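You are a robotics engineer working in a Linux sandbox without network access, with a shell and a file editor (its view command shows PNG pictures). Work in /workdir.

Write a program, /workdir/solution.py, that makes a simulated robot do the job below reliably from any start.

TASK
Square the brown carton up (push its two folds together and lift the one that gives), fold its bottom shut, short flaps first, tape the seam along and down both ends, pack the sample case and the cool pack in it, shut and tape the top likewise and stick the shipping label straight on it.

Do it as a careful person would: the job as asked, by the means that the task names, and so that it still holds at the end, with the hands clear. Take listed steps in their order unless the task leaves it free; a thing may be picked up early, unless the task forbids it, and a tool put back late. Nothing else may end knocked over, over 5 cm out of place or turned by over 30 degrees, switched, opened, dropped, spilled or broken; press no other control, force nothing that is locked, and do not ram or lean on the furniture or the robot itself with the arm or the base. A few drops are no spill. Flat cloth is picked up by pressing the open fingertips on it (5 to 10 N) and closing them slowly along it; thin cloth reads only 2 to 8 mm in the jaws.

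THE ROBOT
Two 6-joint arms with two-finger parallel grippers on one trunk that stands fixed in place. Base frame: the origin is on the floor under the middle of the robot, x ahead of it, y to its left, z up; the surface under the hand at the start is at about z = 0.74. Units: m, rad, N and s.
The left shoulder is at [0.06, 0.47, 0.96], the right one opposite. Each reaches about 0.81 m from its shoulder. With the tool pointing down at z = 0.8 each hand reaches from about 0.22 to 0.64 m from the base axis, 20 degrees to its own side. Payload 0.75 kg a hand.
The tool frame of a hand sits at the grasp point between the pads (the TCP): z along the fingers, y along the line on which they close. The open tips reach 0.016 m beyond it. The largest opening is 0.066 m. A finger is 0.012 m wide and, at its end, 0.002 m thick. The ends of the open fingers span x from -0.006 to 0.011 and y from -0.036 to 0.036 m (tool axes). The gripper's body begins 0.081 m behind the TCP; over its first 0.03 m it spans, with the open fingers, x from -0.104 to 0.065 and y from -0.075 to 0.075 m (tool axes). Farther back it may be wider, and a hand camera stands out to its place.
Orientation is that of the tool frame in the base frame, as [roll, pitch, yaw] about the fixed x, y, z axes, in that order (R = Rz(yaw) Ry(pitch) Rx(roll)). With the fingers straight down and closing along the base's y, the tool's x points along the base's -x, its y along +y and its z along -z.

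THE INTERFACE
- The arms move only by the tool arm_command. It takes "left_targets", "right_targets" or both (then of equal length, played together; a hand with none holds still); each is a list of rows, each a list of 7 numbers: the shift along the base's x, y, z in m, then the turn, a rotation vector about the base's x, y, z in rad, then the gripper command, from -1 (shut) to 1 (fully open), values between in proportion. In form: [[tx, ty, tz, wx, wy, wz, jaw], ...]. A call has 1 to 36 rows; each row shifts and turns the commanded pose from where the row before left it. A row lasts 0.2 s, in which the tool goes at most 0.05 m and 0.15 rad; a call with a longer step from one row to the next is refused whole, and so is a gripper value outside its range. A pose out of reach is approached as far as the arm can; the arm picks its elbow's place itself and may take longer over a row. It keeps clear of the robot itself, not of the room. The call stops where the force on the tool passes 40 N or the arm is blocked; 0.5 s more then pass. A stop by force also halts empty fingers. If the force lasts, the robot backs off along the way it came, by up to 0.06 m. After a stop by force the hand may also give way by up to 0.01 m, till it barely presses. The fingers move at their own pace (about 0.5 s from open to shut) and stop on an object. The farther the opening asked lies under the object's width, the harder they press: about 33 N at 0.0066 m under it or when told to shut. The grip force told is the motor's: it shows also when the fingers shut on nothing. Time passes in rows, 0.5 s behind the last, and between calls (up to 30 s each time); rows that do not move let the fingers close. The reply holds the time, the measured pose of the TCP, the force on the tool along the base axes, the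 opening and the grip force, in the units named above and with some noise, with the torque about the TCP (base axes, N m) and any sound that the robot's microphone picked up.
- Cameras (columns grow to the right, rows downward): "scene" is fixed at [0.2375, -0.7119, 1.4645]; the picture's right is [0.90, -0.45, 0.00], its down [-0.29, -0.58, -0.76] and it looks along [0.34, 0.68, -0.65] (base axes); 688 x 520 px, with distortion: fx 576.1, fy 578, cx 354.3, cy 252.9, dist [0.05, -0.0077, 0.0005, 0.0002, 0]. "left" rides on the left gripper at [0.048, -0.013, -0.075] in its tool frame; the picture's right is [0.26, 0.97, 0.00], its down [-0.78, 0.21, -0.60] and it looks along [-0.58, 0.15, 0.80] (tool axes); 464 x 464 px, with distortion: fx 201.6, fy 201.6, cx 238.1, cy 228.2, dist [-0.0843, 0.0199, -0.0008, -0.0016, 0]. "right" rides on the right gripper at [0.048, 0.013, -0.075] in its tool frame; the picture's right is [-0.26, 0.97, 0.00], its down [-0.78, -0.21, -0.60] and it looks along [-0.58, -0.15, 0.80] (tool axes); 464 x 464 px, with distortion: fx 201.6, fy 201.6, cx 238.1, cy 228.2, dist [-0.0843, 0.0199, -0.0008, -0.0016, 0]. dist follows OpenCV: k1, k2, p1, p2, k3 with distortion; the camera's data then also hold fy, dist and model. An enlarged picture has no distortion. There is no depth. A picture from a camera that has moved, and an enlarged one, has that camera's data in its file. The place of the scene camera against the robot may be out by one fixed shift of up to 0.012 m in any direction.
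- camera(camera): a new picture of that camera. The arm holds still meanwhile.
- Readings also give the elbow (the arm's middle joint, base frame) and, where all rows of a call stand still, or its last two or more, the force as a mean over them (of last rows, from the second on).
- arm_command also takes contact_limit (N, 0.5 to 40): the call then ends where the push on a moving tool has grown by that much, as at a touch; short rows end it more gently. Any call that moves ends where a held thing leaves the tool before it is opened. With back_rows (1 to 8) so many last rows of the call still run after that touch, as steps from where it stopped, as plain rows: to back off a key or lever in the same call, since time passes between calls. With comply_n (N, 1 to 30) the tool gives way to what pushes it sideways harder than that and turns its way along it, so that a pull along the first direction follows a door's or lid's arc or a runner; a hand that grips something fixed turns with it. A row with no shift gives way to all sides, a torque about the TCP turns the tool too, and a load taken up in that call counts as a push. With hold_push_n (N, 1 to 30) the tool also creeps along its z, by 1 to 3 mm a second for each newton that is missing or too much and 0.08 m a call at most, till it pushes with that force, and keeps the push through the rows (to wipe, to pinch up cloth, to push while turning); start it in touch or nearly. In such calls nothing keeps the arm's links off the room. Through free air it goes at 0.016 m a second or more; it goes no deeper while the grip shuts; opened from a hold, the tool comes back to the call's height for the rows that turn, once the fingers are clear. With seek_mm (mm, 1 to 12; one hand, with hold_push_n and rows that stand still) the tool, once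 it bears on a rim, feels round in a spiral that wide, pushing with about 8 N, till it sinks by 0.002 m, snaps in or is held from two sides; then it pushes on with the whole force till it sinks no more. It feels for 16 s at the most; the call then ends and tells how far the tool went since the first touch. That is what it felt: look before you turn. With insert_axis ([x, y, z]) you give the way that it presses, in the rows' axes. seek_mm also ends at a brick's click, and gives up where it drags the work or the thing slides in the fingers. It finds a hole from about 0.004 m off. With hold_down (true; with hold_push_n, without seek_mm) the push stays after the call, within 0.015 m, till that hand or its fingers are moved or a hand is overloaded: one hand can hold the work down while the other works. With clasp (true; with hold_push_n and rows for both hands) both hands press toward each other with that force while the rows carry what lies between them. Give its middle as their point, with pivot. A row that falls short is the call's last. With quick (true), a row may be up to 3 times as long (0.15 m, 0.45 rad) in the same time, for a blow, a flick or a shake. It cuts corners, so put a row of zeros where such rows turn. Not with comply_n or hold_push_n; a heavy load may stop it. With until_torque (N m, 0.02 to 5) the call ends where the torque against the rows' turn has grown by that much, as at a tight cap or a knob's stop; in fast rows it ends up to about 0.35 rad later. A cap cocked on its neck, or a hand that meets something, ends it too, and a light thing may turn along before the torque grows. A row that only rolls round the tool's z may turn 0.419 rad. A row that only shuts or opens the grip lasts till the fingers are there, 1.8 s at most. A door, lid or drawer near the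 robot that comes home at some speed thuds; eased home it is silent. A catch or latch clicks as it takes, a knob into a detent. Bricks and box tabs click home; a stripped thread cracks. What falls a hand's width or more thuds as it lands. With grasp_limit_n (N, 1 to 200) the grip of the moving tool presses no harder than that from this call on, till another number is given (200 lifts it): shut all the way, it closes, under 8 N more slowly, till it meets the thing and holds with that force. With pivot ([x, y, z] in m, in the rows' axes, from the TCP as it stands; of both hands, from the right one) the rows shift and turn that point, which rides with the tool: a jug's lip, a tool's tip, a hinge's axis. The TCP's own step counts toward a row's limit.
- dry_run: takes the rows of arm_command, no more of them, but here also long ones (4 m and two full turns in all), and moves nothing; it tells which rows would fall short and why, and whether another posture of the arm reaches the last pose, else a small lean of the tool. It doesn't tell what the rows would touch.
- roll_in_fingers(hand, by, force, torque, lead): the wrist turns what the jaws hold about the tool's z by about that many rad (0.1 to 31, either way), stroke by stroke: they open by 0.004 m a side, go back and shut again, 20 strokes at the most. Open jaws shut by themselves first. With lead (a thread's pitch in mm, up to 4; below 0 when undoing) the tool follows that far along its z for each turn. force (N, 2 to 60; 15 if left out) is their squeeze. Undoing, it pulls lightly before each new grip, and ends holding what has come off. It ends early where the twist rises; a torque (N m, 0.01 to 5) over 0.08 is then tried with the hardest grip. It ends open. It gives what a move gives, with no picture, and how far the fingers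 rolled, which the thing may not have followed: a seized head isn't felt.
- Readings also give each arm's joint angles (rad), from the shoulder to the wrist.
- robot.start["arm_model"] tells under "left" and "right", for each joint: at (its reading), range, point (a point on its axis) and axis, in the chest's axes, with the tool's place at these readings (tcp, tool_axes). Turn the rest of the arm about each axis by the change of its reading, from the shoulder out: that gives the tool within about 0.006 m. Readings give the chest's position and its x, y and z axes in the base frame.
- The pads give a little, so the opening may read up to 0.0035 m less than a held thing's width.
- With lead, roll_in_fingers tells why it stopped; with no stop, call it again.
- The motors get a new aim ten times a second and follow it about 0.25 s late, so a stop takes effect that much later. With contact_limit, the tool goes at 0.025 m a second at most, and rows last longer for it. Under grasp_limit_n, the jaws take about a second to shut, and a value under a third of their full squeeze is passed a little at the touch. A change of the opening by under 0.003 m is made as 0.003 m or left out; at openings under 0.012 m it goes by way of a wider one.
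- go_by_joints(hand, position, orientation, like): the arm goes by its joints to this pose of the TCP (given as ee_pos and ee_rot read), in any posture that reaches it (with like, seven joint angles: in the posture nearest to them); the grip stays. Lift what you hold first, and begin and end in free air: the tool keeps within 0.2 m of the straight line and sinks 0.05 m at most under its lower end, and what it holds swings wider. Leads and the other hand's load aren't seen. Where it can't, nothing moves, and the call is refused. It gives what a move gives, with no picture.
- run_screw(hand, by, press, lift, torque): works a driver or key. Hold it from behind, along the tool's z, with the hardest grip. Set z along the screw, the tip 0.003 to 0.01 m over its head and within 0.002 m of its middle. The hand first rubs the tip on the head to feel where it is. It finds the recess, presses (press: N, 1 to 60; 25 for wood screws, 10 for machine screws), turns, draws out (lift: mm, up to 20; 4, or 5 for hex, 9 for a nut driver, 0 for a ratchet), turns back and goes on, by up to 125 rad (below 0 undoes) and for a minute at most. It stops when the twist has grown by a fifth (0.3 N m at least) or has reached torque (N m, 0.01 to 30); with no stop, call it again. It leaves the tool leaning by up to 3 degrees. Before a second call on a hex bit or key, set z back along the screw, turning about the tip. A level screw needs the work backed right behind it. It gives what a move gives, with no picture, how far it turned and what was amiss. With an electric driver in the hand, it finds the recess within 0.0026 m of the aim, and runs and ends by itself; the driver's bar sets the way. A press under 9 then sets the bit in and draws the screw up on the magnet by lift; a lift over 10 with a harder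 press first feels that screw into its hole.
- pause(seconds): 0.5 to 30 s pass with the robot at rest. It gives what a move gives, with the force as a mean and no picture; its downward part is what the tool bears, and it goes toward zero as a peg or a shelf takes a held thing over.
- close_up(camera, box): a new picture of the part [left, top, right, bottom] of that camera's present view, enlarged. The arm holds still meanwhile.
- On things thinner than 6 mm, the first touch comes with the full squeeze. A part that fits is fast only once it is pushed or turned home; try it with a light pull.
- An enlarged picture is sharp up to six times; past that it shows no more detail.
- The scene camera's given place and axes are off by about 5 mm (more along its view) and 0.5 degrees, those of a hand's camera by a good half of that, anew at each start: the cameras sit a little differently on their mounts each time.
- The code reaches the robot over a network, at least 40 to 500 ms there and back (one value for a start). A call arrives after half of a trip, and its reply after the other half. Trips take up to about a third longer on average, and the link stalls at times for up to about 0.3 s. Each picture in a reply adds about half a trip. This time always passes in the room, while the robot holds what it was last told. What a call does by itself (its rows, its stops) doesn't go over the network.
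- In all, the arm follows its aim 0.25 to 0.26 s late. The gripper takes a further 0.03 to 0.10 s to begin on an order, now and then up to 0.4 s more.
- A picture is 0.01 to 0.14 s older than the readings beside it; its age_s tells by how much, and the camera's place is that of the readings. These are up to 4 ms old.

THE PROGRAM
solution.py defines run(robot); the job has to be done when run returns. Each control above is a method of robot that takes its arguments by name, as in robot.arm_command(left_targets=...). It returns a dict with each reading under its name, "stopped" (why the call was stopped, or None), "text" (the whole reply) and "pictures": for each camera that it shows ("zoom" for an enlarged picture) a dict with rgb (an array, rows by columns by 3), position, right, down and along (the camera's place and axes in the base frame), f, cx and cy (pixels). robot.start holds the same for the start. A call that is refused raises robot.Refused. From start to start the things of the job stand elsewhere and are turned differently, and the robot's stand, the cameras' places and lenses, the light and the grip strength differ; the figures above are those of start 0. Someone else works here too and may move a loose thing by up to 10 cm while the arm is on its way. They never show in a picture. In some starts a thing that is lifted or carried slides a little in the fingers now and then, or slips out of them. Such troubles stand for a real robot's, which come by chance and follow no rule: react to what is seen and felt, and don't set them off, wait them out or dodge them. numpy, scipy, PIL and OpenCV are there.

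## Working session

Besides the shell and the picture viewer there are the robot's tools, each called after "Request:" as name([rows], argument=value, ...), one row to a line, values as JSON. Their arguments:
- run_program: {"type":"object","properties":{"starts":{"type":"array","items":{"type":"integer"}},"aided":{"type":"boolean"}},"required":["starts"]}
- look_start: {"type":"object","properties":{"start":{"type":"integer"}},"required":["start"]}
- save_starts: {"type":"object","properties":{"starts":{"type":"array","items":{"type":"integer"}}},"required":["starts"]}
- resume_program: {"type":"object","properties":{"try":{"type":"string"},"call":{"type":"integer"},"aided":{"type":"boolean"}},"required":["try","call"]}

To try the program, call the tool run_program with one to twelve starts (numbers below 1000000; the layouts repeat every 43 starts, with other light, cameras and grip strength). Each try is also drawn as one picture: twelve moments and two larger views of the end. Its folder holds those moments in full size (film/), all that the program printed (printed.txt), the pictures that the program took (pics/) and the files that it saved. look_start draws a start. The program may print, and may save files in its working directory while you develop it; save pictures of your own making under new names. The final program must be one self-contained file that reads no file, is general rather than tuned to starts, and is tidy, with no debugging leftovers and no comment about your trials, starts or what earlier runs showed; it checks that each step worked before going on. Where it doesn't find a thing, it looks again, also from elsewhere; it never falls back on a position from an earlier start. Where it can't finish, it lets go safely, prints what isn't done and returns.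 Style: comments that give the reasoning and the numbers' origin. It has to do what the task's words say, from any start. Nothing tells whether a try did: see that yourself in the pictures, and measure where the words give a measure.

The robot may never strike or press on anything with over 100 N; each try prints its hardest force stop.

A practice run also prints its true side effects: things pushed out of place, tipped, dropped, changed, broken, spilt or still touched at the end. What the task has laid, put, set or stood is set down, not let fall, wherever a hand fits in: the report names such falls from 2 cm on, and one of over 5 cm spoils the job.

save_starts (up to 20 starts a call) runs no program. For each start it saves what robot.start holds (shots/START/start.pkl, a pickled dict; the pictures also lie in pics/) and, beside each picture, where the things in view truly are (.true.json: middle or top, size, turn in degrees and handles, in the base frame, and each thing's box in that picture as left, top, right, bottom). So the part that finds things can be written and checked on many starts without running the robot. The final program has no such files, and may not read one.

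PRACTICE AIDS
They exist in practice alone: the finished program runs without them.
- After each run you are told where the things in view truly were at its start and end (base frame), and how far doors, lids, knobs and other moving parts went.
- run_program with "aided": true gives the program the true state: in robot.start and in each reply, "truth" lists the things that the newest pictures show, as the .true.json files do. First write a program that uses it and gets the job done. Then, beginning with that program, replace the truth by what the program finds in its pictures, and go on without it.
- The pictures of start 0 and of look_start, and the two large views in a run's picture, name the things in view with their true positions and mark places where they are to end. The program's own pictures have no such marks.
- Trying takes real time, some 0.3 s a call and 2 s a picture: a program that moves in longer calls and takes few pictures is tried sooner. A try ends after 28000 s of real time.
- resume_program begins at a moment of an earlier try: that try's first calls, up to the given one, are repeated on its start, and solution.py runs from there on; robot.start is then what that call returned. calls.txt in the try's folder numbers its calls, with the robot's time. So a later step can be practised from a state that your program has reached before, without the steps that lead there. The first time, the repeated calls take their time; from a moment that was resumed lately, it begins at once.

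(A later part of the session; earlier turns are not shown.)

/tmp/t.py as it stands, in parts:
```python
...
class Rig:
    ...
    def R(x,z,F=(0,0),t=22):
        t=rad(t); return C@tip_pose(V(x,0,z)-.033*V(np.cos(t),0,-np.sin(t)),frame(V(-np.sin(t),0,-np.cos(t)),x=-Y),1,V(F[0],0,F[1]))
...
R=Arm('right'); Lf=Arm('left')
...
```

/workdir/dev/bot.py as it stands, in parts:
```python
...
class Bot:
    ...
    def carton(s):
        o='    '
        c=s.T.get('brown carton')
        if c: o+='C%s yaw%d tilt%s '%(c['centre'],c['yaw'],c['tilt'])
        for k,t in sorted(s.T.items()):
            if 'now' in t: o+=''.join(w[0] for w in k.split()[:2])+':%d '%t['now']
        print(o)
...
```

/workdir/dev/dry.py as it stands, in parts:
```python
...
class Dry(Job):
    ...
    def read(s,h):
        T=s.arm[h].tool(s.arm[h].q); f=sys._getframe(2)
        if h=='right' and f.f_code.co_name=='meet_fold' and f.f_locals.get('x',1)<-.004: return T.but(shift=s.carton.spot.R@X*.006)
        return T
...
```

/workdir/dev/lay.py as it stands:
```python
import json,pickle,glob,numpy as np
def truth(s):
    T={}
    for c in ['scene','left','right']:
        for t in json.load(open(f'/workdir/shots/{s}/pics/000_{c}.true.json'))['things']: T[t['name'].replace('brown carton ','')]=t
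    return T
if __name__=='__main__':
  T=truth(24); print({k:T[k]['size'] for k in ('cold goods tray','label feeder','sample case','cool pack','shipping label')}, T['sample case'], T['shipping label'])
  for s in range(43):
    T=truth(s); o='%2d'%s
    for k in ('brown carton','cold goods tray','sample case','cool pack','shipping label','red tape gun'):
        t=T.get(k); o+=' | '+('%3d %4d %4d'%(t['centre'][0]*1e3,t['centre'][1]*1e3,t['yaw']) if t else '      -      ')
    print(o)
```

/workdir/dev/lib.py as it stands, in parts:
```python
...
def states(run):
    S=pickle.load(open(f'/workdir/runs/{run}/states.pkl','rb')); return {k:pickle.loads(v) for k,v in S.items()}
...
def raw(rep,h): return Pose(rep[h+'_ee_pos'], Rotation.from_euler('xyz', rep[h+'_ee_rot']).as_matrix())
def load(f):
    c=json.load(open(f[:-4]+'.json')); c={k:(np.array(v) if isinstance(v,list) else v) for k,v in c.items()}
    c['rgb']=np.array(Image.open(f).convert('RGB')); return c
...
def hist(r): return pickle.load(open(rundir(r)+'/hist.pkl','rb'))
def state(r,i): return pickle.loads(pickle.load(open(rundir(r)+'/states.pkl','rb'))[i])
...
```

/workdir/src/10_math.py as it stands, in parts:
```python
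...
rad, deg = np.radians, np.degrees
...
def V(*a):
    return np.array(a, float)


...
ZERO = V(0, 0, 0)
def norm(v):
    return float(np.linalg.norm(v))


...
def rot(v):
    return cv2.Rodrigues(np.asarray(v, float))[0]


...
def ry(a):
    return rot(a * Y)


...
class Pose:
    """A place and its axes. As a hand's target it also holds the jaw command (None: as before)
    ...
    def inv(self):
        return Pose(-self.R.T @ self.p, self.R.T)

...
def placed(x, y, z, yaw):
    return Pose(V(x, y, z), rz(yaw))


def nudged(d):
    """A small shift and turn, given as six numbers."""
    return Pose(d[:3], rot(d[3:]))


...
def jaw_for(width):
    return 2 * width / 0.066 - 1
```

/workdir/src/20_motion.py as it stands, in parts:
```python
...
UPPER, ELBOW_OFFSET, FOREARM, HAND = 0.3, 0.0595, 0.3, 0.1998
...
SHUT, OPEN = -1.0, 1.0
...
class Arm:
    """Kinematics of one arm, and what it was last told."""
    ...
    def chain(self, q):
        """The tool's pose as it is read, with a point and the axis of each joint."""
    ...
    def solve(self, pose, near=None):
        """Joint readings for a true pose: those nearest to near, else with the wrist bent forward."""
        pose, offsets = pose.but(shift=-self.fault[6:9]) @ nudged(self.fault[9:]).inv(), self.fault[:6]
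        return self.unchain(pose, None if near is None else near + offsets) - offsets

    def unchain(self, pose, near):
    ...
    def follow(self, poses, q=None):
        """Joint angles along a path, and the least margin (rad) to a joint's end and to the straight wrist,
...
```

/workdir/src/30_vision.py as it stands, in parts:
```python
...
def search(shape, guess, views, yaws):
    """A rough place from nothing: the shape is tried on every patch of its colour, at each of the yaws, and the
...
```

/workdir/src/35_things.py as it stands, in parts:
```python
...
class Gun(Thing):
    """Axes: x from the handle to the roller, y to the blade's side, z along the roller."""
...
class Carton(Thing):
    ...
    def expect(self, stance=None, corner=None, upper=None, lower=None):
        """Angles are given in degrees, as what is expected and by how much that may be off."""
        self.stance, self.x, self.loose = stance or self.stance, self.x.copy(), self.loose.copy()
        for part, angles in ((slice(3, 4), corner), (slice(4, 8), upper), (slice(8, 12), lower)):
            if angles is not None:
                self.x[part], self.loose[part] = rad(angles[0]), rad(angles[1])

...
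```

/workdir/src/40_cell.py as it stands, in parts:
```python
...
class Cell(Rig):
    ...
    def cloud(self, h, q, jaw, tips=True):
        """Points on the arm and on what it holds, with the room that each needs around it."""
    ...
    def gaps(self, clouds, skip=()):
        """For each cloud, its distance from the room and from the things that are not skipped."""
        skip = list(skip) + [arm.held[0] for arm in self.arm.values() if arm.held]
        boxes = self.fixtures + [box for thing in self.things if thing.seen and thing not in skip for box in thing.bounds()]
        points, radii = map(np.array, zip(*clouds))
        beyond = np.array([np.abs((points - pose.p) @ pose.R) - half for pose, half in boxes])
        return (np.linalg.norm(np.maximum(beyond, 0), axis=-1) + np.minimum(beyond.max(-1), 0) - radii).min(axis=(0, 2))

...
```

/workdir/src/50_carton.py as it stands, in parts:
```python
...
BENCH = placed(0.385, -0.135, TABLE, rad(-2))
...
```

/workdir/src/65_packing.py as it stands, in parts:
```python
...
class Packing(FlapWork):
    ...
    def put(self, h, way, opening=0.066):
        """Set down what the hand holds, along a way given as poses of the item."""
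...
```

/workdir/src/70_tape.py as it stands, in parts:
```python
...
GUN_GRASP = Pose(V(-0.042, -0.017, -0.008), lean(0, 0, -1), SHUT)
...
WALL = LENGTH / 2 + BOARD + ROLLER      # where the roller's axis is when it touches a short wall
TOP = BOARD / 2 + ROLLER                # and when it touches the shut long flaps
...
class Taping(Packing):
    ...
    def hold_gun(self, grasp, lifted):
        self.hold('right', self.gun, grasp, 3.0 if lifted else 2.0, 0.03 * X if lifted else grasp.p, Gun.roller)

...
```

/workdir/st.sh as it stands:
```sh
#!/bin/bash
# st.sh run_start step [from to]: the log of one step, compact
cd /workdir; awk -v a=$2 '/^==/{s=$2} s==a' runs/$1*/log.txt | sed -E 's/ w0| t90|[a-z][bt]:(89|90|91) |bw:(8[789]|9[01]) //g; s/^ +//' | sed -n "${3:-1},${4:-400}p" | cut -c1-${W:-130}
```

```bash
cd /workdir; ls runs | tail -12; ./st.sh 084_start1088 5 | head -50
```

```text
082_start1010
082_start1024
082_start1052
083_start24
084_start1079
084_start1085
084_start1088
084_start1089
084_start1095
084_start1096
084_start1104
084_start1109
== 5 tape the bottom (call 197, t 331, real 324)
[201] saw tape gun rs 0.92/205 [442 -535] -22 e[3 -5 0] 0.3
approach {'r': (0, 18)}
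[202] mv |r[395 -536 812] e[-2 -1 1] F[1 0 1] w50 C[384 -204 864] y-2 bb:52 fb:53 lb:92 rb:92 
[203] mv |r[394 -536 808] e[-2 -1 -3] F[-2 0 2] w50 C[384 -204 864] y-2 bb:52 fb:53 lb:92 rb:92 
[204] mv |r[397 -535 810] e[0 0 -1] F[3 0 -3] w50 C[384 -204 864] y-2 bb:52 fb:53 lb:92 rb:92 
[206] saw tape gun rs 0.90/239 [442 -535] -22 e[3 -5 0] 0.5
[207] mv |r[399 -534 803] e[3 1 1] F[1 0 2] w50 C[384 -204 864] y-2 bb:52 fb:53 lb:92 rb:92 
[208] mv |r[399 -534 792] e[3 1 1] F[1 0 1] w50 C[384 -204 864] y-2 bb:52 fb:53 lb:92 rb:92 
[209] mv |r[398 -533 782] e[2 2 1] F[2 0 2] w50 C[384 -204 864] y-2 bb:52 fb:53 lb:92 rb:92 
[210] mv |r[399 -533 772] e[3 2 1] F[1 0 2] w50 C[384 -204 864] y-2 bb:52 fb:53 lb:92 rb:92 
[211] mv |r[398 -533 762] e[2 2 1] F[0 -1 1] w50 C[384 -204 864] y-2 bb:52 fb:53 lb:92 rb:92 
[212] mv |r[398 -533 761] e[1 2 0] F[1 0 2] w50 C[384 -204 864] y-2 bb:52 fb:53 lb:92 rb:92 
[213] mv |r[395 -535 760] e[-1 0 -1] F[-3 0 2] w50 C[384 -204 864] y-2 bb:52 fb:53 lb:92 rb:92 
[214] mv |r[395 -535 760] e[-1 0 -1] F[-3 1 1] w22 C[384 -204 864] y-2 bb:52 fb:53 lb:92 rb:92 
[215] mv est[176 -523 -154] s47 true[174 -519 -159] s46 T0.16 w22 
[216] mv est[177 -523 -113] s47 true[174 -516 -118] s46 T0.25 w22 
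[217] held 0.95/77 d[-5 0 0] [0 3 0] est[180 -515 -121] s46 true[174 -516 -118] s46 T0.25 w22
[220] saw carton sl 0.90/235 [392 -135] -2 [88 86 86 50 52] e[2 -6 -1] 0.1 | bb:52 fb:53 lb:92 rb:92 
approach {'l': (0, 8)}
[221] mv |l[303 -126 983] e[-1 0 -1] F[0 -2 2] w66 C[384 -204 864] y-2 bb:52 fb:53 lb:92 rb:92 
[222] mv |l[303 -127 984] e[-1 -1 0] F[-2 8 -1] w66 C[384 -204 864] y-2 bb:52 fb:53 lb:92 rb:92 
[223] mv |l[304 -126 929] e[1 1 -2] F[1 -1 19] w66 C[384 -200 864] y-2 bt:3 lb:92 rb:92 
[225] saw carton sl 0.97/229 [391 -131] -2 [87 90 90 90 90] e[2 -5 -1] 0.1 | bt:3 lb:92 rb:92 
[226] mv |l[319 -120 929] e[16 7 -2] F[-1 6 17] w66 C[384 -200 864] y-2 bt:3 lb:92 rb:92 
[228] mv est[143 -1 -59] s-10 true[142 10 -59] s-10 T0.00 w22 
[229] held 0.90/86 d[-3 -1 1] [0 4 0] est[143 14 -63] s-9 true[142 10 -59] s-10 T0.00 w22
[230] mv est[133 -3 -76] s-12 true[131 -5 -70] s-13 T0.04 w22 
[231] mv est[131 1 -72] s-12 true[131 -1 -66] s-12 T0.05 w22 
STOP 232 stopped in row 1 (right hand): the force on the tool passed its limit at 40 N (the readings are from after the stop); the
Could not tape the bottom: stopped in row 1 (right hand): the force on the tool passed its limit at 40 N (the readings are from af
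RETRY 232 [0.18 0.09 0.09 0.12]
[232]  |l[321 -120 931] e[0 0 0] F[0 1 4] w66 |r[595 -127 1025] e[0 0 0] F[3 0 -3] w22 C[384 -200 864] y-2 bb:87 bt:3 fb:88 lb:92 
[242] saw carton slrl 0.76/250 [388 -129] -4 [87 90 90 90 90] e[3 -4 -1] 0.1 | bb:53 bt:1 fb:53 ft:1 lb:92 rb:92 
[242] saw carton slrl 0.83/284 [388 -129] -4 [88 90 90 52 92] e[3 -4 -1] 0.1 | bb:53 bt:1 fb:53 ft:1 lb:92 rb:92 
[242] saw carton slrl 0.83/284 [389 -130] -4 [88 90 90 52 92] e[4 -5 -1] 0.1 | bb:53 bt:1 fb:53 ft:1 lb:92 rb:92 
[242] saw carton slrl 0.84/280 [389 -130] -4 [88 92 90 52 53] e[4 -5 -1] 0.0 | bb:53 bt:1 fb:53 ft:1 lb:92 rb:92 
STOP 243 stopped in row 6 (right hand): the force on the tool passed its limit at 40 N (the readings are from after the stop); the
Could not tape the bottom: stopped in row 6 (right hand): the force on the tool passed its limit at 40 N (the readings are from af
RETRY 243 [0.25 0.25 0.25 0.25]
[243]  |l[307 175 1037] e[0 0 0] F[1 -2 1] w66 |r[625 -231 1102] e[0 0 0] F[-12 1 -6] w22 C[377 -199 864] y-4 bb:53 bt:1 fb:53 ft:
STOP 245 stopped in row 8 (right hand): the arm was blocked; the commanded pose is now the measured oneright hand out of reach, ap
[251] saw carton slrl 0.75/251 [389 -129] -4 [88 90 92 53 83] e[4 -4 -1] -0.1 | bb:53 bt:1 fb:53 ft:1 lb:92 rb:92 
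[251] saw carton slrl 0.75/252 [389 -129] -4 [88 90 92 53 83] e[4 -4 -1] -0.1 | bb:53 bt:1 fb:53 ft:1 lb:92 rb:92 
[251] saw carton slrl 0.75/250 [389 -129] -4 [88 92 90 53 91] e[4 -4 -1] -0.1 | bb:53 bt:1 fb:53 ft:1 lb:92 rb:92 
[251] saw carton slrl 0.75/261 [389 -129] -4 [88 92 92 52 54] e[4 -4 -1] -0.1 | bb:53 bt:1 fb:53 ft:1 lb:92 rb:92 
[253] held 0.99/81 d[-2 1 0] [1 5 0] est[202 -505 -42] s48 true[198 -508 -36] s48 T0.24 w22
[254] mv est[199 -518 -132] s48 true[194 -522 -127] s48 T0.29 w22 
[255] mv est[199 -517 -154] s48 true[193 -521 -149] s48 T0.31 w22 
[256] mv est[199 -492 -145] s90 true[195 -491 -144] s90 T0.12 w22 
```

```bash
cd /workdir; cat dev/w.py; python3 dev/w.py 084_start1088 226 234 right
```

```text
"""w.py RUN first last hand : width, grip force, pose per call"""
exec(open('/workdir/dev/lib.py').read())
r,a,b,h=sys.argv[1],int(sys.argv[2]),int(sys.argv[3]),sys.argv[4]
for n,name,k,rep in hist(r):
    if a<=n<=b and name!='camera':
        rows=k.get(h+'_targets'); T=raw(rep,h)
        print(n,name[:5],'t%.0f'%rep['t'],len(rows) if rows else '-','j%.2f'%rows[-1][6] if rows else '',k.get('grasp_limit_n',''),np.round(T.p*1e3).astype(int),'w%.1f g%.0f'%(1e3*rep[h+'_grip_width'],rep[h+'_gripper_force']),np.round(rep[h+'_contact_force']).astype(int),(rep['stopped'] or '')[:30])
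226 arm_c t378 -   [ 457 -598  960] w21.8 g24 [ 3 -2 -6] 
227 arm_c t384 25 j-1.00  [ 613 -239 1064] w21.8 g24 [ 0  0 -2] 
228 arm_c t386 7 j-1.00  [ 610 -141 1051] w21.8 g24 [-12  -2  -4] 
230 arm_c t388 2 j-1.00  [ 608 -141 1034] w21.8 g24 [ 25   6 -10] 
231 arm_c t389 1 j-1.00  [ 605 -137 1039] w21.8 g24 [ 23   6 -14] 
232 arm_c t390 1 j-1.00  [ 604 -137 1041] w21.8 g24 [ 3  0 -3] stopped in row 1 (right hand):
234 arm_c t394 12 j-1.00  [ 601 -137 1158] w21.8 g24 [-1  0 -6] 
```

```bash
cd /workdir; cat > dev/far.py <<'EOF'
exec(open('/workdir/dev/lib.py').read())
import glob
for r in sys.argv[1:]:
    H=hist(r)
    log=open(f'/workdir/runs/{r}/log.txt').read()
    for m in re.finditer(r'\[(\d+)\] FOUND[^\n]*est\[(-?\d+)',log):
        pass
    print(r)
    for n,name,k,rep in H:
        if name!='arm_command' or 'right_targets' not in k: continue
        T=raw(rep,'right'); q=np.delete(rep['right_joint angles'],2)
        if T.p[0]>.56 and abs(rep['right_grip_width']-.022)<.003 and T.p[1]>-.26 and T.p[2]>.9:
            F=V(*rep['right_contact_force']); w=T.p-HAND*T.R[:,2]-V(.06,-.47,.96)
            if norm(F)>22 or rep['stopped']: print('  ',n,len(k['right_targets']),np.round(T.p*1e3).astype(int),'str%.3f'%norm(w),np.round(q,2),np.round(F).astype(int),(rep['stopped'] or '')[:20])
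EOF
python3 dev/far.py 084_start1088 084_start1079 084_start1085 084_start1096 084_start1109 082_start1052 | cut -c1-150 | head -70
```

```text
084_start1088
   230 2 [ 608 -141 1034] str0.566 [0.23 0.87 0.92 1.57 1.32 1.65] [ 25   6 -10] 
   231 1 [ 605 -137 1039] str0.569 [0.24 0.87 0.9  1.56 1.32 1.67] [ 23   6 -14] 
   232 1 [ 604 -137 1041] str0.568 [0.24 0.86 0.9  1.57 1.33 1.66] [ 3  0 -3] stopped in row 1 (ri
   243 27 [ 628 -239 1117] str0.600 [0.06 0.9  0.48 1.38 1.54 1.89] [-12   1  -6] stopped in row 6 (ri
   245 12 [ 629 -237 1113] str0.605 [0.06 0.99 0.32 1.37 1.57 2.03] [ 0  0 -3] stopped in row 8 (ri
   873 12 [ 613 -156  992] str0.554 [0.21 0.9  1.03 1.66 1.31 1.52] [ 1  1 -3] stopped in row 8 (ri
   882 27 [ 620 -158 1008] str0.565 [0.2  0.91 0.94 1.59 1.32 1.72] [ 2  0 -2] stopped in row 5 (ri
   884 12 [ 623 -154 1039] str0.578 [0.21 0.91 0.81 1.54 1.33 1.92] [ 1  1 -2] stopped in row 10 (r
   891 25 [ 633 -224 1010] str0.573 [0.08 0.91 0.86 1.46 1.43 1.73] [-9  0 -4] stopped in row 5 (ri
084_start1079
   234 1 [ 607 -144 1036] str0.547 [0.24 0.81 1.08 1.72 1.27 1.49] [ 19   5 -13] 
   235 1 [ 608 -143 1051] str0.552 [0.24 0.81 1.04 1.72 1.27 1.49] [ 24   5 -14] 
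   236 1 [ 607 -143 1042] str0.549 [0.24 0.81 1.07 1.72 1.27 1.48] [ 32   8 -16] 
   237 1 [ 606 -143 1037] str0.548 [0.24 0.81 1.08 1.71 1.27 1.48] [-2  0 -3] stopped in row 1 (ri
084_start1085
084_start1096
084_start1109
082_start1052
```

```bash
cd /workdir; ./st.sh 084_start1079 5 | sed -n '20,36p' | cut -c1-170; sed -i 's/if norm(F)>22 or/if norm(F)>float(os.environ.get("F",22)) or/; s/^import glob/import glob,os/' dev/far.py; F=0 python3 dev/far.py 084_start1079 | head -16 | cut -c1-150;  F=0 python3 dev/far.py 084_start1085 | head -14 | cut -c1-150; F=0 python3 dev/far.py 082_start1052 | head -10 | cut -c1-150
```

```text
[225] mv |l[301 -128 977] e[-2 0 -7] F[1 -9 1] w66 C[388 -208 864] y-1 bb:53 fb:52 lb:94 rb:92 
[226] mv |l[298 -129 931] e[-4 -1 0] F[0 -2 20] w66 C[388 -203 864] y-1 bt:4 lb:93 rb:92 
[228] saw carton sl 0.97/225 [390 -131] -1 [88 90 90 90 90] e[-2 -2 -1] -0.4 | bt:3 lb:93 rb:92 
[229] mv |l[313 -122 930] e[10 5 0] F[-2 6 19] w66 C[388 -204 864] y-1 bt:3 lb:93 rb:92 
[231] mv est[142 0 -60] s-10 true[142 1 -56] s-10 T-0.00 w22 
[232] held 0.91/93 d[1 0 0] [0 0 0] est[141 0 -59] s-10 true[144 2 -57] s-10 T-0.00 w22
[233] mv est[134 -3 -69] s-11 true[134 -2 -67] s-11 T0.01 w22 
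[234] mv est[129 -1 -71] s-12 true[131 -1 -69] s-12 T0.04 w22 
[235] mv est[140 1 -60] s-10 true[140 2 -58] s-10 T0.06 w22 
[236] mv est[134 -1 -67] s-11 true[136 1 -66] s-10 T-0.03 w22 
STOP 237 stopped in row 1 (right hand): the arm was blocked; the commanded pose is now the measured one
Could not tape the bottom: stopped in row 1 (right hand): the arm was blocked; the commanded pose is now the measured one.
RETRY 237 [0.25 0.02 0.02 0.17]
[237]  |l[315 -124 934] e[0 0 0] F[0 0 6] w66 |r[592 -128 1019] e[0 0 0] F[-2 0 -3] w22 C[388 -204 864] y-1 bb:85 bt:3 fb:86 lb:93
[247] saw carton slrl 0.79/258 [386 -129] -4 [87 90 90 90 90] e[-1 -2 -1] -0.5 | bb:53 bt:1 fb:53 lb:93 rb:92 
[247] saw carton slrl 0.84/274 [386 -129] -4 [87 90 90 52 90] e[-1 -2 -1] -0.4 | bb:53 bt:1 fb:53 lb:93 rb:92 
[247] saw carton slrl 0.85/297 [386 -130] -4 [87 90 90 52 93] e[-1 -3 -1] -0.4 | bb:53 bt:1 fb:53 lb:93 rb:92 
084_start1079
   230 17 [ 614 -244 1066] str0.546 [0.05 0.76 1.09 1.66 1.45 1.52] [-8  0 -4] 
   231 7 [ 611 -146 1052] str0.554 [0.23 0.82 1.03 1.72 1.28 1.5 ] [-8 -2 -3] 
   233 1 [ 609 -147 1039] str0.548 [0.23 0.81 1.08 1.73 1.28 1.48] [ 18   4 -10] 
   234 1 [ 607 -144 1036] str0.547 [0.24 0.81 1.08 1.72 1.27 1.49] [ 19   5 -13] 
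   235 1 [ 608 -143 1051] str0.552 [0.24 0.81 1.04 1.72 1.27 1.49] [ 24   5 -14] 
   236 1 [ 607 -143 1042] str0.549 [0.24 0.81 1.07 1.72 1.27 1.48] [ 32   8 -16] 
   237 1 [ 606 -143 1037] str0.548 [0.24 0.81 1.08 1.71 1.27 1.48] [-2  0 -3] stopped in row 1 (ri
   239 12 [ 596 -144 1188] str0.583 [0.24 0.72 0.75 1.6  1.28 1.89] [-3 -1 -6] 
   286 19 [ 610 -246 1061] str0.535 [0.05 0.72 1.17 1.66 1.42 1.48] [-1 -1 -2] 
   287 7 [ 605 -150 1047] str0.540 [0.23 0.76 1.14 1.73 1.25 1.45] [-7 -2 -3] 
   288 1 [ 607 -150 1047] str0.542 [0.23 0.77 1.13 1.73 1.25 1.46] [-8 -2 -3] 
   289 1 [ 606 -149 1048] str0.542 [0.23 0.77 1.12 1.74 1.25 1.46] [ 3  1 -3] 
   291 1 [ 599 -148 1054] str0.536 [0.24 0.74 1.16 1.74 1.25 1.44] [ 9  1 -5] 
   292 1 [ 599 -149 1049] str0.535 [0.24 0.74 1.18 1.74 1.24 1.44] [ 8  2 -5] 
   293 1 [ 597 -149 1049] str0.533 [0.24 0.73 1.19 1.74 1.24 1.44] [10  2 -6] 
084_start1085
   195 22 [ 610 -241 1059] str0.547 [0.06 0.76 1.09 1.62 1.46 1.46] [ 0  0 -2] 
   196 7 [ 606 -146 1045] str0.555 [0.23 0.82 1.02 1.66 1.3  1.46] [-9 -2 -4] 
   197 1 [ 608 -146 1046] str0.556 [0.23 0.82 1.01 1.67 1.29 1.46] [-6 -2 -3] 
   198 1 [ 608 -145 1042] str0.554 [0.23 0.82 1.03 1.67 1.29 1.45] [ 4  1 -4] 
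   200 1 [ 600 -144 1047] str0.549 [0.24 0.79 1.07 1.67 1.29 1.43] [11  2 -5] 
   201 1 [ 599 -144 1049] str0.549 [0.24 0.78 1.07 1.67 1.29 1.45] [ 2  0 -8] 
   202 1 [ 596 -143 1050] str0.546 [0.24 0.77 1.1  1.67 1.28 1.43] [10  2 -5] 
   203 1 [ 593 -143 1050] str0.542 [0.24 0.76 1.12 1.68 1.28 1.42] [10  2 -7] 
   204 1 [ 591 -143 1050] str0.540 [0.24 0.74 1.14 1.68 1.28 1.41] [11  2 -6] 
   205 1 [ 588 -143 1050] str0.538 [0.24 0.74 1.15 1.68 1.28 1.4 ] [10  2 -6] 
   206 1 [ 585 -143 1050] str0.534 [0.24 0.72 1.18 1.68 1.28 1.38] [11  2 -6] 
   207 1 [ 583 -144 1050] str0.532 [0.24 0.72 1.19 1.69 1.28 1.36] [12  2 -6] 
   208 2 [ 590 -142 1048] str0.539 [0.25 0.74 1.14 1.68 1.28 1.42] [-7 -2 -3] 
082_start1052
   193 27 [ 606 -235 1053] str0.545 [0.06 0.76 1.1  1.61 1.47 1.46] [ 0  0 -2] 
   194 7 [ 599 -137 1042] str0.552 [0.25 0.81 1.05 1.67 1.29 1.45] [-7 -2 -3] 
   195 1 [ 602 -137 1040] str0.553 [0.25 0.82 1.03 1.67 1.29 1.45] [-9 -3 -4] 
   197 2 [ 591 -136 1044] str0.541 [0.26 0.76 1.13 1.7  1.27 1.4 ] [10  4 -6] 
   198 1 [ 590 -136 1042] str0.539 [0.26 0.76 1.14 1.7  1.27 1.4 ] [ 8  2 -7] 
   199 2 [ 580 -132 1041] str0.531 [0.26 0.73 1.2  1.71 1.27 1.36] [12  2 -6] 
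   200 1 [ 579 -133 1041] str0.531 [0.26 0.73 1.2  1.7  1.27 1.4 ] [ 5  1 -7] 
   201 1 [ 579 -133 1045] str0.533 [0.26 0.73 1.18 1.69 1.28 1.43] [ 3 -1 -7] 
   202 1 [ 582 -136 1041] str0.536 [0.26 0.74 1.17 1.69 1.28 1.48] [-3 -2 -4] 
```

```bash
cd /workdir; cat dev/lib.py | head -40; cat > dev/cmd.py <<'EOF'
"""cmd.py RUN first last hand: true command less reading in joint space"""
exec(open('/workdir/dev/lib.py').read())
r,a,b,h=sys.argv[1],int(sys.argv[2]),int(sys.argv[3]),sys.argv[4]
arm=Arm(h); H=hist(r); C=None
for n,name,k,rep in H:
    if 'left_ee_pos' not in rep: continue
    T=raw(rep,h); q=np.delete(rep[h+'_joint angles'],2)
    if C is None: C=raw(pickle.loads(pickle.load(open(f'/workdir/runs/{r}/states.pkl','rb'))[0])['reply'],h)
    why=rep['stopped'] or ''
    if name=='go_by_joints' and k['hand']==h: C=Pose(V(*k['position']),Rotation.from_euler('xyz',k['orientation']).as_matrix())
    rows=k.get(h+'_targets') or []
    m=re.search(r'row (\d+)',why)
    for row in rows[:int(m[1]) if m else 99]: C=Pose(C.p+row[:3],rot(row[3:6])@C.R)
    if 'measured one' in why: C=T
    if a<=n<=b and name!='camera':
        qc=arm.unchain(C,q); print(n,'t%.1f'%rep['t'],len(rows),np.round(q,3),'c-q',np.round((qc-q)*1e3).astype(int),np.round(rep[h+'_contact_force']).astype(int),why[:20])
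EOF
python3 dev/cmd.py 084_start1079 229 239 right; python3 dev/cmd.py 084_start1088 226 232 right; python3 dev/cmd.py 084_start1085 195 203 right
```

```text
import pickle,sys,glob,json,time
from PIL import Image
for f in sorted(glob.glob('/workdir/src/[1-8]*.py')): exec(open(f).read())
np.set_printoptions(precision=2, suppress=True, linewidth=200)
sys.path.insert(0,'/workdir/dev')
from lay import truth
def states(run):
    S=pickle.load(open(f'/workdir/runs/{run}/states.pkl','rb')); return {k:pickle.loads(v) for k,v in S.items()}
def P_(v): return Pose(*v[1:])
def raw(rep,h): return Pose(rep[h+'_ee_pos'], Rotation.from_euler('xyz', rep[h+'_ee_rot']).as_matrix())
def load(f):
    c=json.load(open(f[:-4]+'.json')); c={k:(np.array(v) if isinstance(v,list) else v) for k,v in c.items()}
    c['rgb']=np.array(Image.open(f).convert('RGB')); return c
def shot(s): return pickle.load(open(f'/workdir/shots/{s}/start.pkl','rb'))
ST=shot(0)
TOLD={h:raw(ST,h).inv()@given_pose(ST['pictures'][h]) for h in HANDS}
def optics_of(st):
    arms={h:Arm(h) for h in HANDS}
    for h,a in arms.items(): a.q=np.delete(st[h+'_joint angles'],2); a.goal=raw(st,h).but(jaw=1)
    O=Optics(arms,{h:raw(st,h).inv()@given_pose(st['pictures'][h]) for h in HANDS})
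    for n,p in st['pictures'].items(): View(O,n,p)
    return O
def run_views(run,O=None):
    """all pictures of a run: (call number, View, reply before)"""
    S=states(run); H=pickle.load(open(f'/workdir/runs/{run}/hist.pkl','rb')); n0=max(S)-len(H)
    if O is None: O=optics_of({**S[0]['reply'],'pictures':{n:load(f'/workdir/runs/{run}/pics/000_{n}.png') for n in ('scene','left','right')}})
    F=[f for f in sorted(glob.glob(f'/workdir/runs/{run}/pics/*.png')) if '/000_' not in f]; out=[]
    for i,(name,k,r) in enumerate(H):
        if name in('camera','close_up'):
            f=F.pop(0); st=S[n0+i]
            for h in HANDS: O.eye[h].arm.q=np.delete(st['reply'][h+'_joint angles'],2)
            w=View(O,k['camera'],load(f)); w.n=n0+i+1; w.T=S[n0+i+1]['T']; w.file=f; w.reply=st['reply']; out.append(w)
    return O,out
def overlay(view,solids,k=1,crop=False,reach=3):
    im=cv2.resize((view.rgb*175).clip(0,255).astype(np.uint8),None,fx=k,fy=k)
    col,w,uv,out=view.outline(solids)
    for c in set(col):
        m=col==c; off,j=view.edges(c,uv[m],out[m],reach)
        for p,o,jj in zip(uv[m],off,j):
            cv2.circle(im,tuple((((p+.5)*k-.5)*8).astype(int).tolist()),9,(0,255,0) if abs(o)<2.5 else (255,0,255) if jj else (80,80,255),-1,cv2.LINE_AA,3)
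229 t352.7 0 [-0.48  0.7   1.33  1.23  1.6   0.28] c-q [  3 -17 -27  13  13 -30] [ 3 -2 -7] 
230 t356.8 17 [0.05 0.76 1.09 1.66 1.45 1.52] c-q [  1   7 -19  41  11 -22] [-8  0 -4] 
231 t358.9 7 [0.23 0.82 1.03 1.72 1.28 1.5 ] c-q [  2   6 -26  37   7 -17] [-8 -2 -3] 
233 t360.0 1 [0.23 0.81 1.08 1.73 1.28 1.48] c-q [  7 -63  -4  37   8 -26] [ 18   4 -10] 
234 t360.9 1 [0.24 0.81 1.08 1.72 1.27 1.49] c-q [  6 -86 -20  32  11 -28] [ 19   5 -13] 
235 t361.9 1 [0.24 0.81 1.04 1.72 1.27 1.49] c-q [   5 -102  -12   36   14  -34] [ 24   5 -14] 
236 t362.8 1 [0.24 0.81 1.07 1.72 1.27 1.48] c-q [   7 -116    4   44   12  -37] [ 32   8 -16] 
237 t363.7 1 [0.24 0.81 1.08 1.71 1.27 1.48] c-q [ 1 -1 -2 -1  1  2] [-2  0 -3] stopped in row 1 (ri
239 t367.0 12 [0.24 0.72 0.75 1.6  1.28 1.89] c-q [  1 -42  48   6   6 -28] [-3 -1 -6] 
226 t378.1 0 [-0.7   0.66  1.41  1.    1.92  0.09] c-q [  3 -12 -28   5  17 -26] [ 3 -2 -6] 
227 t384.2 25 [0.06 0.81 0.99 1.61 1.5  1.59] c-q [ -3   3  -4  38  12 -23] [ 0  0 -2] 
228 t386.4 7 [0.23 0.87 0.91 1.66 1.33 1.59] c-q [ -1   1 -21  38  13 -15] [-12  -2  -4] 
230 t388.0 2 [0.23 0.87 0.92 1.57 1.32 1.65] c-q [  1 -78  -8  28  16 -16] [ 25   6 -10] 
231 t389.0 1 [0.24 0.87 0.9  1.56 1.32 1.67] c-q [  -3 -109  -19   32   20  -22] [ 23   6 -14] 
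232 t390.3 1 [0.24 0.86 0.9  1.57 1.33 1.67] c-q [ 1  0 -1 -1  0  2] [ 3  0 -3] stopped in row 1 (ri
195 t336.9 22 [0.06 0.76 1.09 1.62 1.46 1.46] c-q [ -8  10 -10  36  21 -21] [ 0  0 -2] 
196 t339.0 7 [0.23 0.82 1.02 1.67 1.29 1.46] c-q [ -5   7 -25  41  18 -23] [-9 -2 -4] 
197 t340.0 1 [0.23 0.82 1.01 1.67 1.29 1.46] c-q [ -3   5 -17  41  20 -29] [-6 -2 -3] 
198 t340.9 1 [0.23 0.82 1.03 1.67 1.29 1.45] c-q [ -2  -8  -8  35  25 -25] [ 4  1 -4] 
200 t342.1 1 [0.24 0.79 1.07 1.67 1.29 1.43] c-q [ -2 -41  -2  37  20 -26] [11  2 -5] 
201 t343.0 1 [0.24 0.78 1.07 1.67 1.29 1.45] c-q [  0 -39 -11  33  21 -28] [ 2  0 -8] 
202 t343.9 1 [0.24 0.77 1.1  1.67 1.28 1.43] c-q [ -2 -32  -7  39  25 -25] [10  2 -5] 
203 t344.8 1 [0.24 0.76 1.12 1.68 1.28 1.42] c-q [ -2 -33  -8  37  26 -25] [10  2 -7] 
```

```bash
cd /workdir; cat > dev/sat.py <<'EOF'
exec(open('/workdir/dev/lib.py').read())
import os
import matplotlib; matplotlib.use('Agg')
EOF
python3 -c "import matplotlib" 2>&1; cat > dev/sat.py <<'EOF'
exec(open('/workdir/dev/lib.py').read())
import os
h='right'; arm=Arm(h)
for r in sorted(os.listdir('/workdir/runs')):
    if r[:3]<'078': continue
    try: H=hist(r); S=pickle.load(open(f'/workdir/runs/{r}/states.pkl','rb'))
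    except Exception: continue
    if H[0][0]!=1: continue
    C=raw(pickle.loads(S[0])['reply'],h); out=[]; last=None
    for n,name,k,rep in H:
        if 'left_ee_pos' not in rep: continue
        T=raw(rep,h); q=np.delete(rep[h+'_joint angles'],2); why=rep['stopped'] or ''
        if name=='go_by_joints' and k['hand']==h: C=Pose(V(*k['position']),Rotation.from_euler('xyz',k['orientation']).as_matrix())
        rows=k.get(h+'_targets') or []; m=re.search(r'row (\d+)',why)
        for row in rows[:int(m[1]) if m else 99]: C=Pose(C.p+row[:3],rot(row[3:6])@C.R)
        if 'measured one' in why: C=T
        qc=arm.unchain(C,q); _,P,_=arm.chain(q)
        rr=lambda p: norm((p-arm.shoulder)[:2])
        if rows and abs(rep['right_grip_width']-.022)<.003 and (qc-q)[1]<-.02 and last is not None:
            out.append((rr(P[2]),rr(P[3]),rr(T.p),(qc-q)[1],q[1]-last[1],n))
        last=q
    if out:
        o=np.array(out); bins=np.arange(.48,.6,.01)
        print(r[:3],r[9:],' '.join('%.2f:%d/%d'%(b,-1e3*np.median(x[:,3]),-1e3*x[:,3].min()) for b in bins for x in [o[(o[:,1]>=b)&(o[:,1]<b+.01)]] if len(x)))
EOF
python3 dev/sat.py
```

```text
Traceback (most recent call last):
  File "<string>", line 1, in <module>
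    import matplotlib
ModuleNotFoundError: No module named 'matplotlib'
080 1002 0.51:48/48 0.53:45/46 0.54:51/54
080 1003 0.50:36/36 0.51:27/32 0.52:32/32 0.53:32/32
080 1024 0.51:32/32 0.53:26/28 0.54:26/26
082 1002 0.51:40/41 0.52:37/37 0.53:35/39 0.54:42/50 0.55:35/42
082 1010 0.50:53/53 0.51:48/54 0.52:46/46 0.53:25/25
082 1024 0.51:46/46 0.53:53/58 0.54:54/55 0.55:29/29
082 1052 0.50:59/66 0.51:51/53 0.52:52/63 0.53:51/62 0.54:33/52
084 1079 0.49:39/39 0.50:34/46 0.51:34/35 0.52:34/38 0.53:22/22 0.54:85/115
084 1085 0.49:22/22 0.50:34/39 0.51:37/41 0.52:35/43 0.53:33/36 0.54:39/40
084 1088 0.49:20/20 0.51:49/49 0.52:47/47 0.53:47/51 0.54:41/53 0.56:78/108 0.57:82/82
084 1089 0.50:52/52 0.51:55/57 0.52:53/58 0.53:58/62
084 1096 0.50:41/53 0.51:39/50 0.52:43/56 0.53:43/43
084 1109 0.48:21/21 0.50:41/41 0.51:34/35 0.52:37/43 0.53:37/39
```

```bash
cd /workdir; grep -n -E "^==|held|WALL|FOUND|Could|STOP|heard" runs/084_start1096/log.txt | sed -n '6,70p' | cut -c1-150
```

```text
59:Could not fold the bottom's short flaps: a short flap stands open.
69:Could not fold the bottom's short flaps: a short flap stands open.
79:== 4 fold the bottom's long flaps (call 240, t 465, real 440)
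86:== 5 tape the bottom (call 281, t 544, real 505)
103:  [301] held 0.84/82 d[-1 0 0] [0 5 1] est[176 -494 -124] s46 true[177 -493 -121] s46 T0.26 w22
114:  [315] held 0.88/84 d[0 0 0] [0 1 0] est[142 2 -59] s-10 true[137 5 -50] s-10 T0.04 w22
123:  [323] FOUND idle0.05 est[126 -1 -59] s-9 true[122 3 -50] s-8 T-0.14 w22
138:  [337] WALL 5.0 tw26 sh[0 0 1] rips3 b[7 0 -4] est[63 -2 29] s-33 true[121 0 -9] s-11 T-0.85 w28
140:  [339] held 0.88/75 d[-12 -1 3] [0 7 -1] est[131 24 1] s-3 true[124 22 12] s-4 T0.09 w22
141:Could not tape the bottom: the tape gun has slipped out of its plane.
144:  [341] heard: snap
149:  [351] held 0.05/5 d[0 0 0] [0 -23 -3] est[181 -511 -52] s48 true[161 -446 -74] s39 T0.25 w22
171:  [376] held 0.96/81 d[-2 0 0] [0 5 1] est[181 -489 -125] s44 true[182 -489 -121] s45 T0.23 w22
181:  [389] held 0.82/78 d[-10 0 0] [0 12 0] est[141 35 -67] s-9 true[139 34 -60] s-8 T-0.01 w22
182:Could not tape the bottom: the tape gun has slipped out of its plane.
189:  [401] held 0.04/4 d[-1 0 -1] [0 -23 -2] est[198 -505 -63] s49 true[168 -465 -84] s38 T0.23 w22
233:  [466] held 0.94/85 d[-3 0 0] [-1 6 1] est[174 -480 -124] s44 true[173 -480 -123] s44 T0.19 w22
242:  [478] held 0.90/89 d[0 0 -1] [0 1 0] est[141 2 -59] s-10 true[141 3 -52] s-9 T0.01 w22
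254:  [489] FOUND idle-0.01 est[121 -3 -58] s-8 true[120 1 -52] s-7 T-0.27 w22
269:  [503] WALL 4.7 tw26 sh[-1 2 0] rips3 b[3 0 -4] est[61 0 31] s-32 true[122 4 -7] s-10 T-1.05 w28
271:  [505] held 0.84/75 d[-12 0 2] [1 7 -5] est[138 22 2] s-0 true[136 20 11] s0 T0.11 w22
272:Could not tape the bottom: the tape gun has slipped out of its plane.
275:  [507] heard: snap
280:  [517] held 0.10/11 d[0 0 0] [0 -23 -1] est[187 -491 -50] s49 true[157 -441 -76] s38 T0.25 w22
304:  [544] held 0.93/84 d[-4 0 0] [0 5 1] est[177 -476 -130] s44 true[179 -477 -127] s45 T0.24 w22
316:  [559] held 0.89/86 d[-1 0 -1] [0 5 0] est[143 14 -62] s-9 true[142 13 -56] s-8 T0.05 w22
327:  [569] FOUND idle0.02 est[121 -3 -59] s-9 true[121 -3 -52] s-8 T-0.19 w22
341:  [582] WALL 4.8 tw24 sh[-2 3 3] rips2 b[2 0 -4] est[62 0 25] s-32 true[121 1 -9] s-10 T-0.94 w28
343:  [584] held 0.58/45 d[-12 0 4] [1 9 -6] est[142 30 1] s1 true[130 28 11] s-1 T0.06 w22
344:Could not tape the bottom: the tape gun has slipped out of its plane.
347:  [586] heard: snap
352:  [596] held 0.11/8 d[-2 0 -2] [0 -18 -2] est[197 -489 -49] s50 true[160 -468 -75] s37 T0.25 w22
353:  STOP 600 stopped in row 1 (right hand): the force on the tool passed its limit at 47 N (the readings are from after the stop); the commanded pos
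```

```bash
cd /workdir; for r in runs/082_* runs/084_*; do echo -n "${r:5} g$(python3 - <<EOF
import pickle
H=pickle.load(open('$r/hist.pkl','rb')); print(round(max(x[3].get('right_gripper_force',0) for x in H)))
EOF
) "; awk '/^== (5|13) /{on=1; printf " || "} /^== (7|15) /{on=0} on&&/ held /{match($0,/d\[[^]]*\] \[[^]]*\]/); s=substr($0,RSTART,RLENGTH); gsub(/[d\[\]]/,"",s); split(s,a," "); printf "%d/%d/%d ",a[1],a[5],a[6]} on&&/WALL/{printf "W%s,%s ",$3,$4} on&&/Could/{printf "X "}' $r/log.txt; echo; done | cut -c1-330
```

```text
082_start1002 g25  || -5/2/0 0/0/0 W5.2,tw20 -9/3/-1 -1/1/2 -5/3/0 W0.4,tw-30 X -6/2/3 W5.0,tw16 -1/2/-8 X 1/0/-7 W5.2,tw16 -1/-1/-7 X 0/3/1 W5.1,tw14 1/4/-5 X -7/2/2 
082_start1003 g0 
082_start1010 g34  || -5/0/0 0/0/0 W4.9,tw12 -4/1/-2 0/0/1 -3/3/1 W5.0,tw-15 -5/5/0 
082_start1024 g34  || -4/1/0 -1/0/0 W5.0,tw10 -2/5/-1 -1/0/1 1/0/0 W5.0,tw-12 0/0/0 0/0/0 X X X X 
082_start1052 g26  || -5/2/0 1/0/0 W5.3,tw16 -7/2/-1 0/0/0 -6/3/0 W0.4,tw-30 X -2/-14/4 W4.5,tw14 5/-1/-5 0/0/1 -1/0/0 W5.2,tw-12 -2/4/6  || -7/4/0 0/0/0 W5.1,tw10 -3/3/-1 1/0/1 2/0/0 W5.0,tw-10 -2/4/9 
084_start1079 g34  || -5/1/0 1/0/0 X 0/0/0 -2/2/0 -1/0/0 W5.0,tw10 -3/2/-1 1/0/1 W5.0,tw-12 -4/12/5 
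084_start1085 g34  || -4/2/0 0/0/0 W5.0,tw9 -3/4/-2 1/0/2 W5.1,tw-12 -11/13/1  || -4/1/0 -2/3/0 W5.0,tw8 -3/3/-1 1/0/1 W5.2,tw-10 -8/10/6 
084_start1088 g25  || -5/3/0 -3/4/0 X X -2/5/0 0/2/0 -3/-1/-1 W5.2,tw16 -3/7/1 -2/0/0 W5.0,tw-18 -6/11/9  || 0/0/0 0/0/0 X -2/3/0 -3/-1/-1 W3.7,tw18 -3/8/1 1/0/0 W5.1,tw-16 X 2/-23/0 -6/3/0 -5/13/1 X X 
084_start1089 g33  || -3/1/0 0/0/0 W5.0,tw12 -7/3/-1 0/0/2 W5.0,tw-14 -6/11/6 
084_start1095 g26 
084_start1096 g21  || -1/5/1 0/1/0 W5.0,tw26 -12/7/-1 X 0/-23/-3 -2/5/1 -10/12/0 X -1/-23/-2 -3/6/1 0/1/0 W4.7,tw26 -12/7/-5 X 0/-23/-1 -4/5/1 -1/5/0 W4.8,tw24 -12/9/-6 X -2/-18/-2 
084_start1104 g23 
084_start1109 g30  || -6/3/0 1/0/0 W5.0,tw18 -4/5/-1 -1/0/1 W4.9,tw-15 3/-12/-7 
```

```bash
cd /workdir; cat > dev/pitch.py <<'EOF'
exec(open('/workdir/dev/lib.py').read())
for run,i in (('084_start1096',5),('084_start1085',13)):
    b=state(run,i); arm=b.arm['right']; b.bias=ZERO
    if i==13: b.carton.put(BENCH)
    b.carton.expect(upper=(90,1))
    for pitch in (-12,-6,0,8,16,24):
        g=GUN_GRASP@nudged(V(-.01,0,0,0,rad(pitch),0)).inv(); b.hold_gun(g,True)
        out=[]
        for x,z,s,t in ((.145,-.05,0,0),(WALL,-.05,0,26),(.1,TOP,0,0),(-.1,TOP,3,0),(-.133,TOP,55,0),(-WALL,-.06,55,-26),(-WALL,-.06,20,-24)):
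            rim=b.carton.rim; seam=placed(*(rim@V(x,0,z)),rad(-2)); gun=seam.R@ry(-rad(s))@np.column_stack([-Z,X,-Y]); R=gun@g.R
            pose=Pose(seam.p-R@(g.inv()@Gun.roller),rot(seam.R@Y*rad(t))@R,SHUT)
            q=arm.solve(pose); qs,m=arm.follow([pose],q); gap=b.gaps([b.cloud('right',q,jaw_for(.022),tips=False)],[b.gun])[0]
            r=norm((arm.chain(q)[1][3]-arm.shoulder)[:2])
            out.append('%.2f/%d/%d'%(m,1e3*gap,1e3*r))
        print(pitch,' '.join(out),np.round(q,2))
EOF
python3 dev/pitch.py
```

```text
Traceback (most recent call last):
  File "/workdir/dev/pitch.py", line 3, in <module>
    b=state(run,i); arm=b.arm['right']; b.bias=ZERO
                        ^^^^^
AttributeError: 'dict' object has no attribute 'arm'
```

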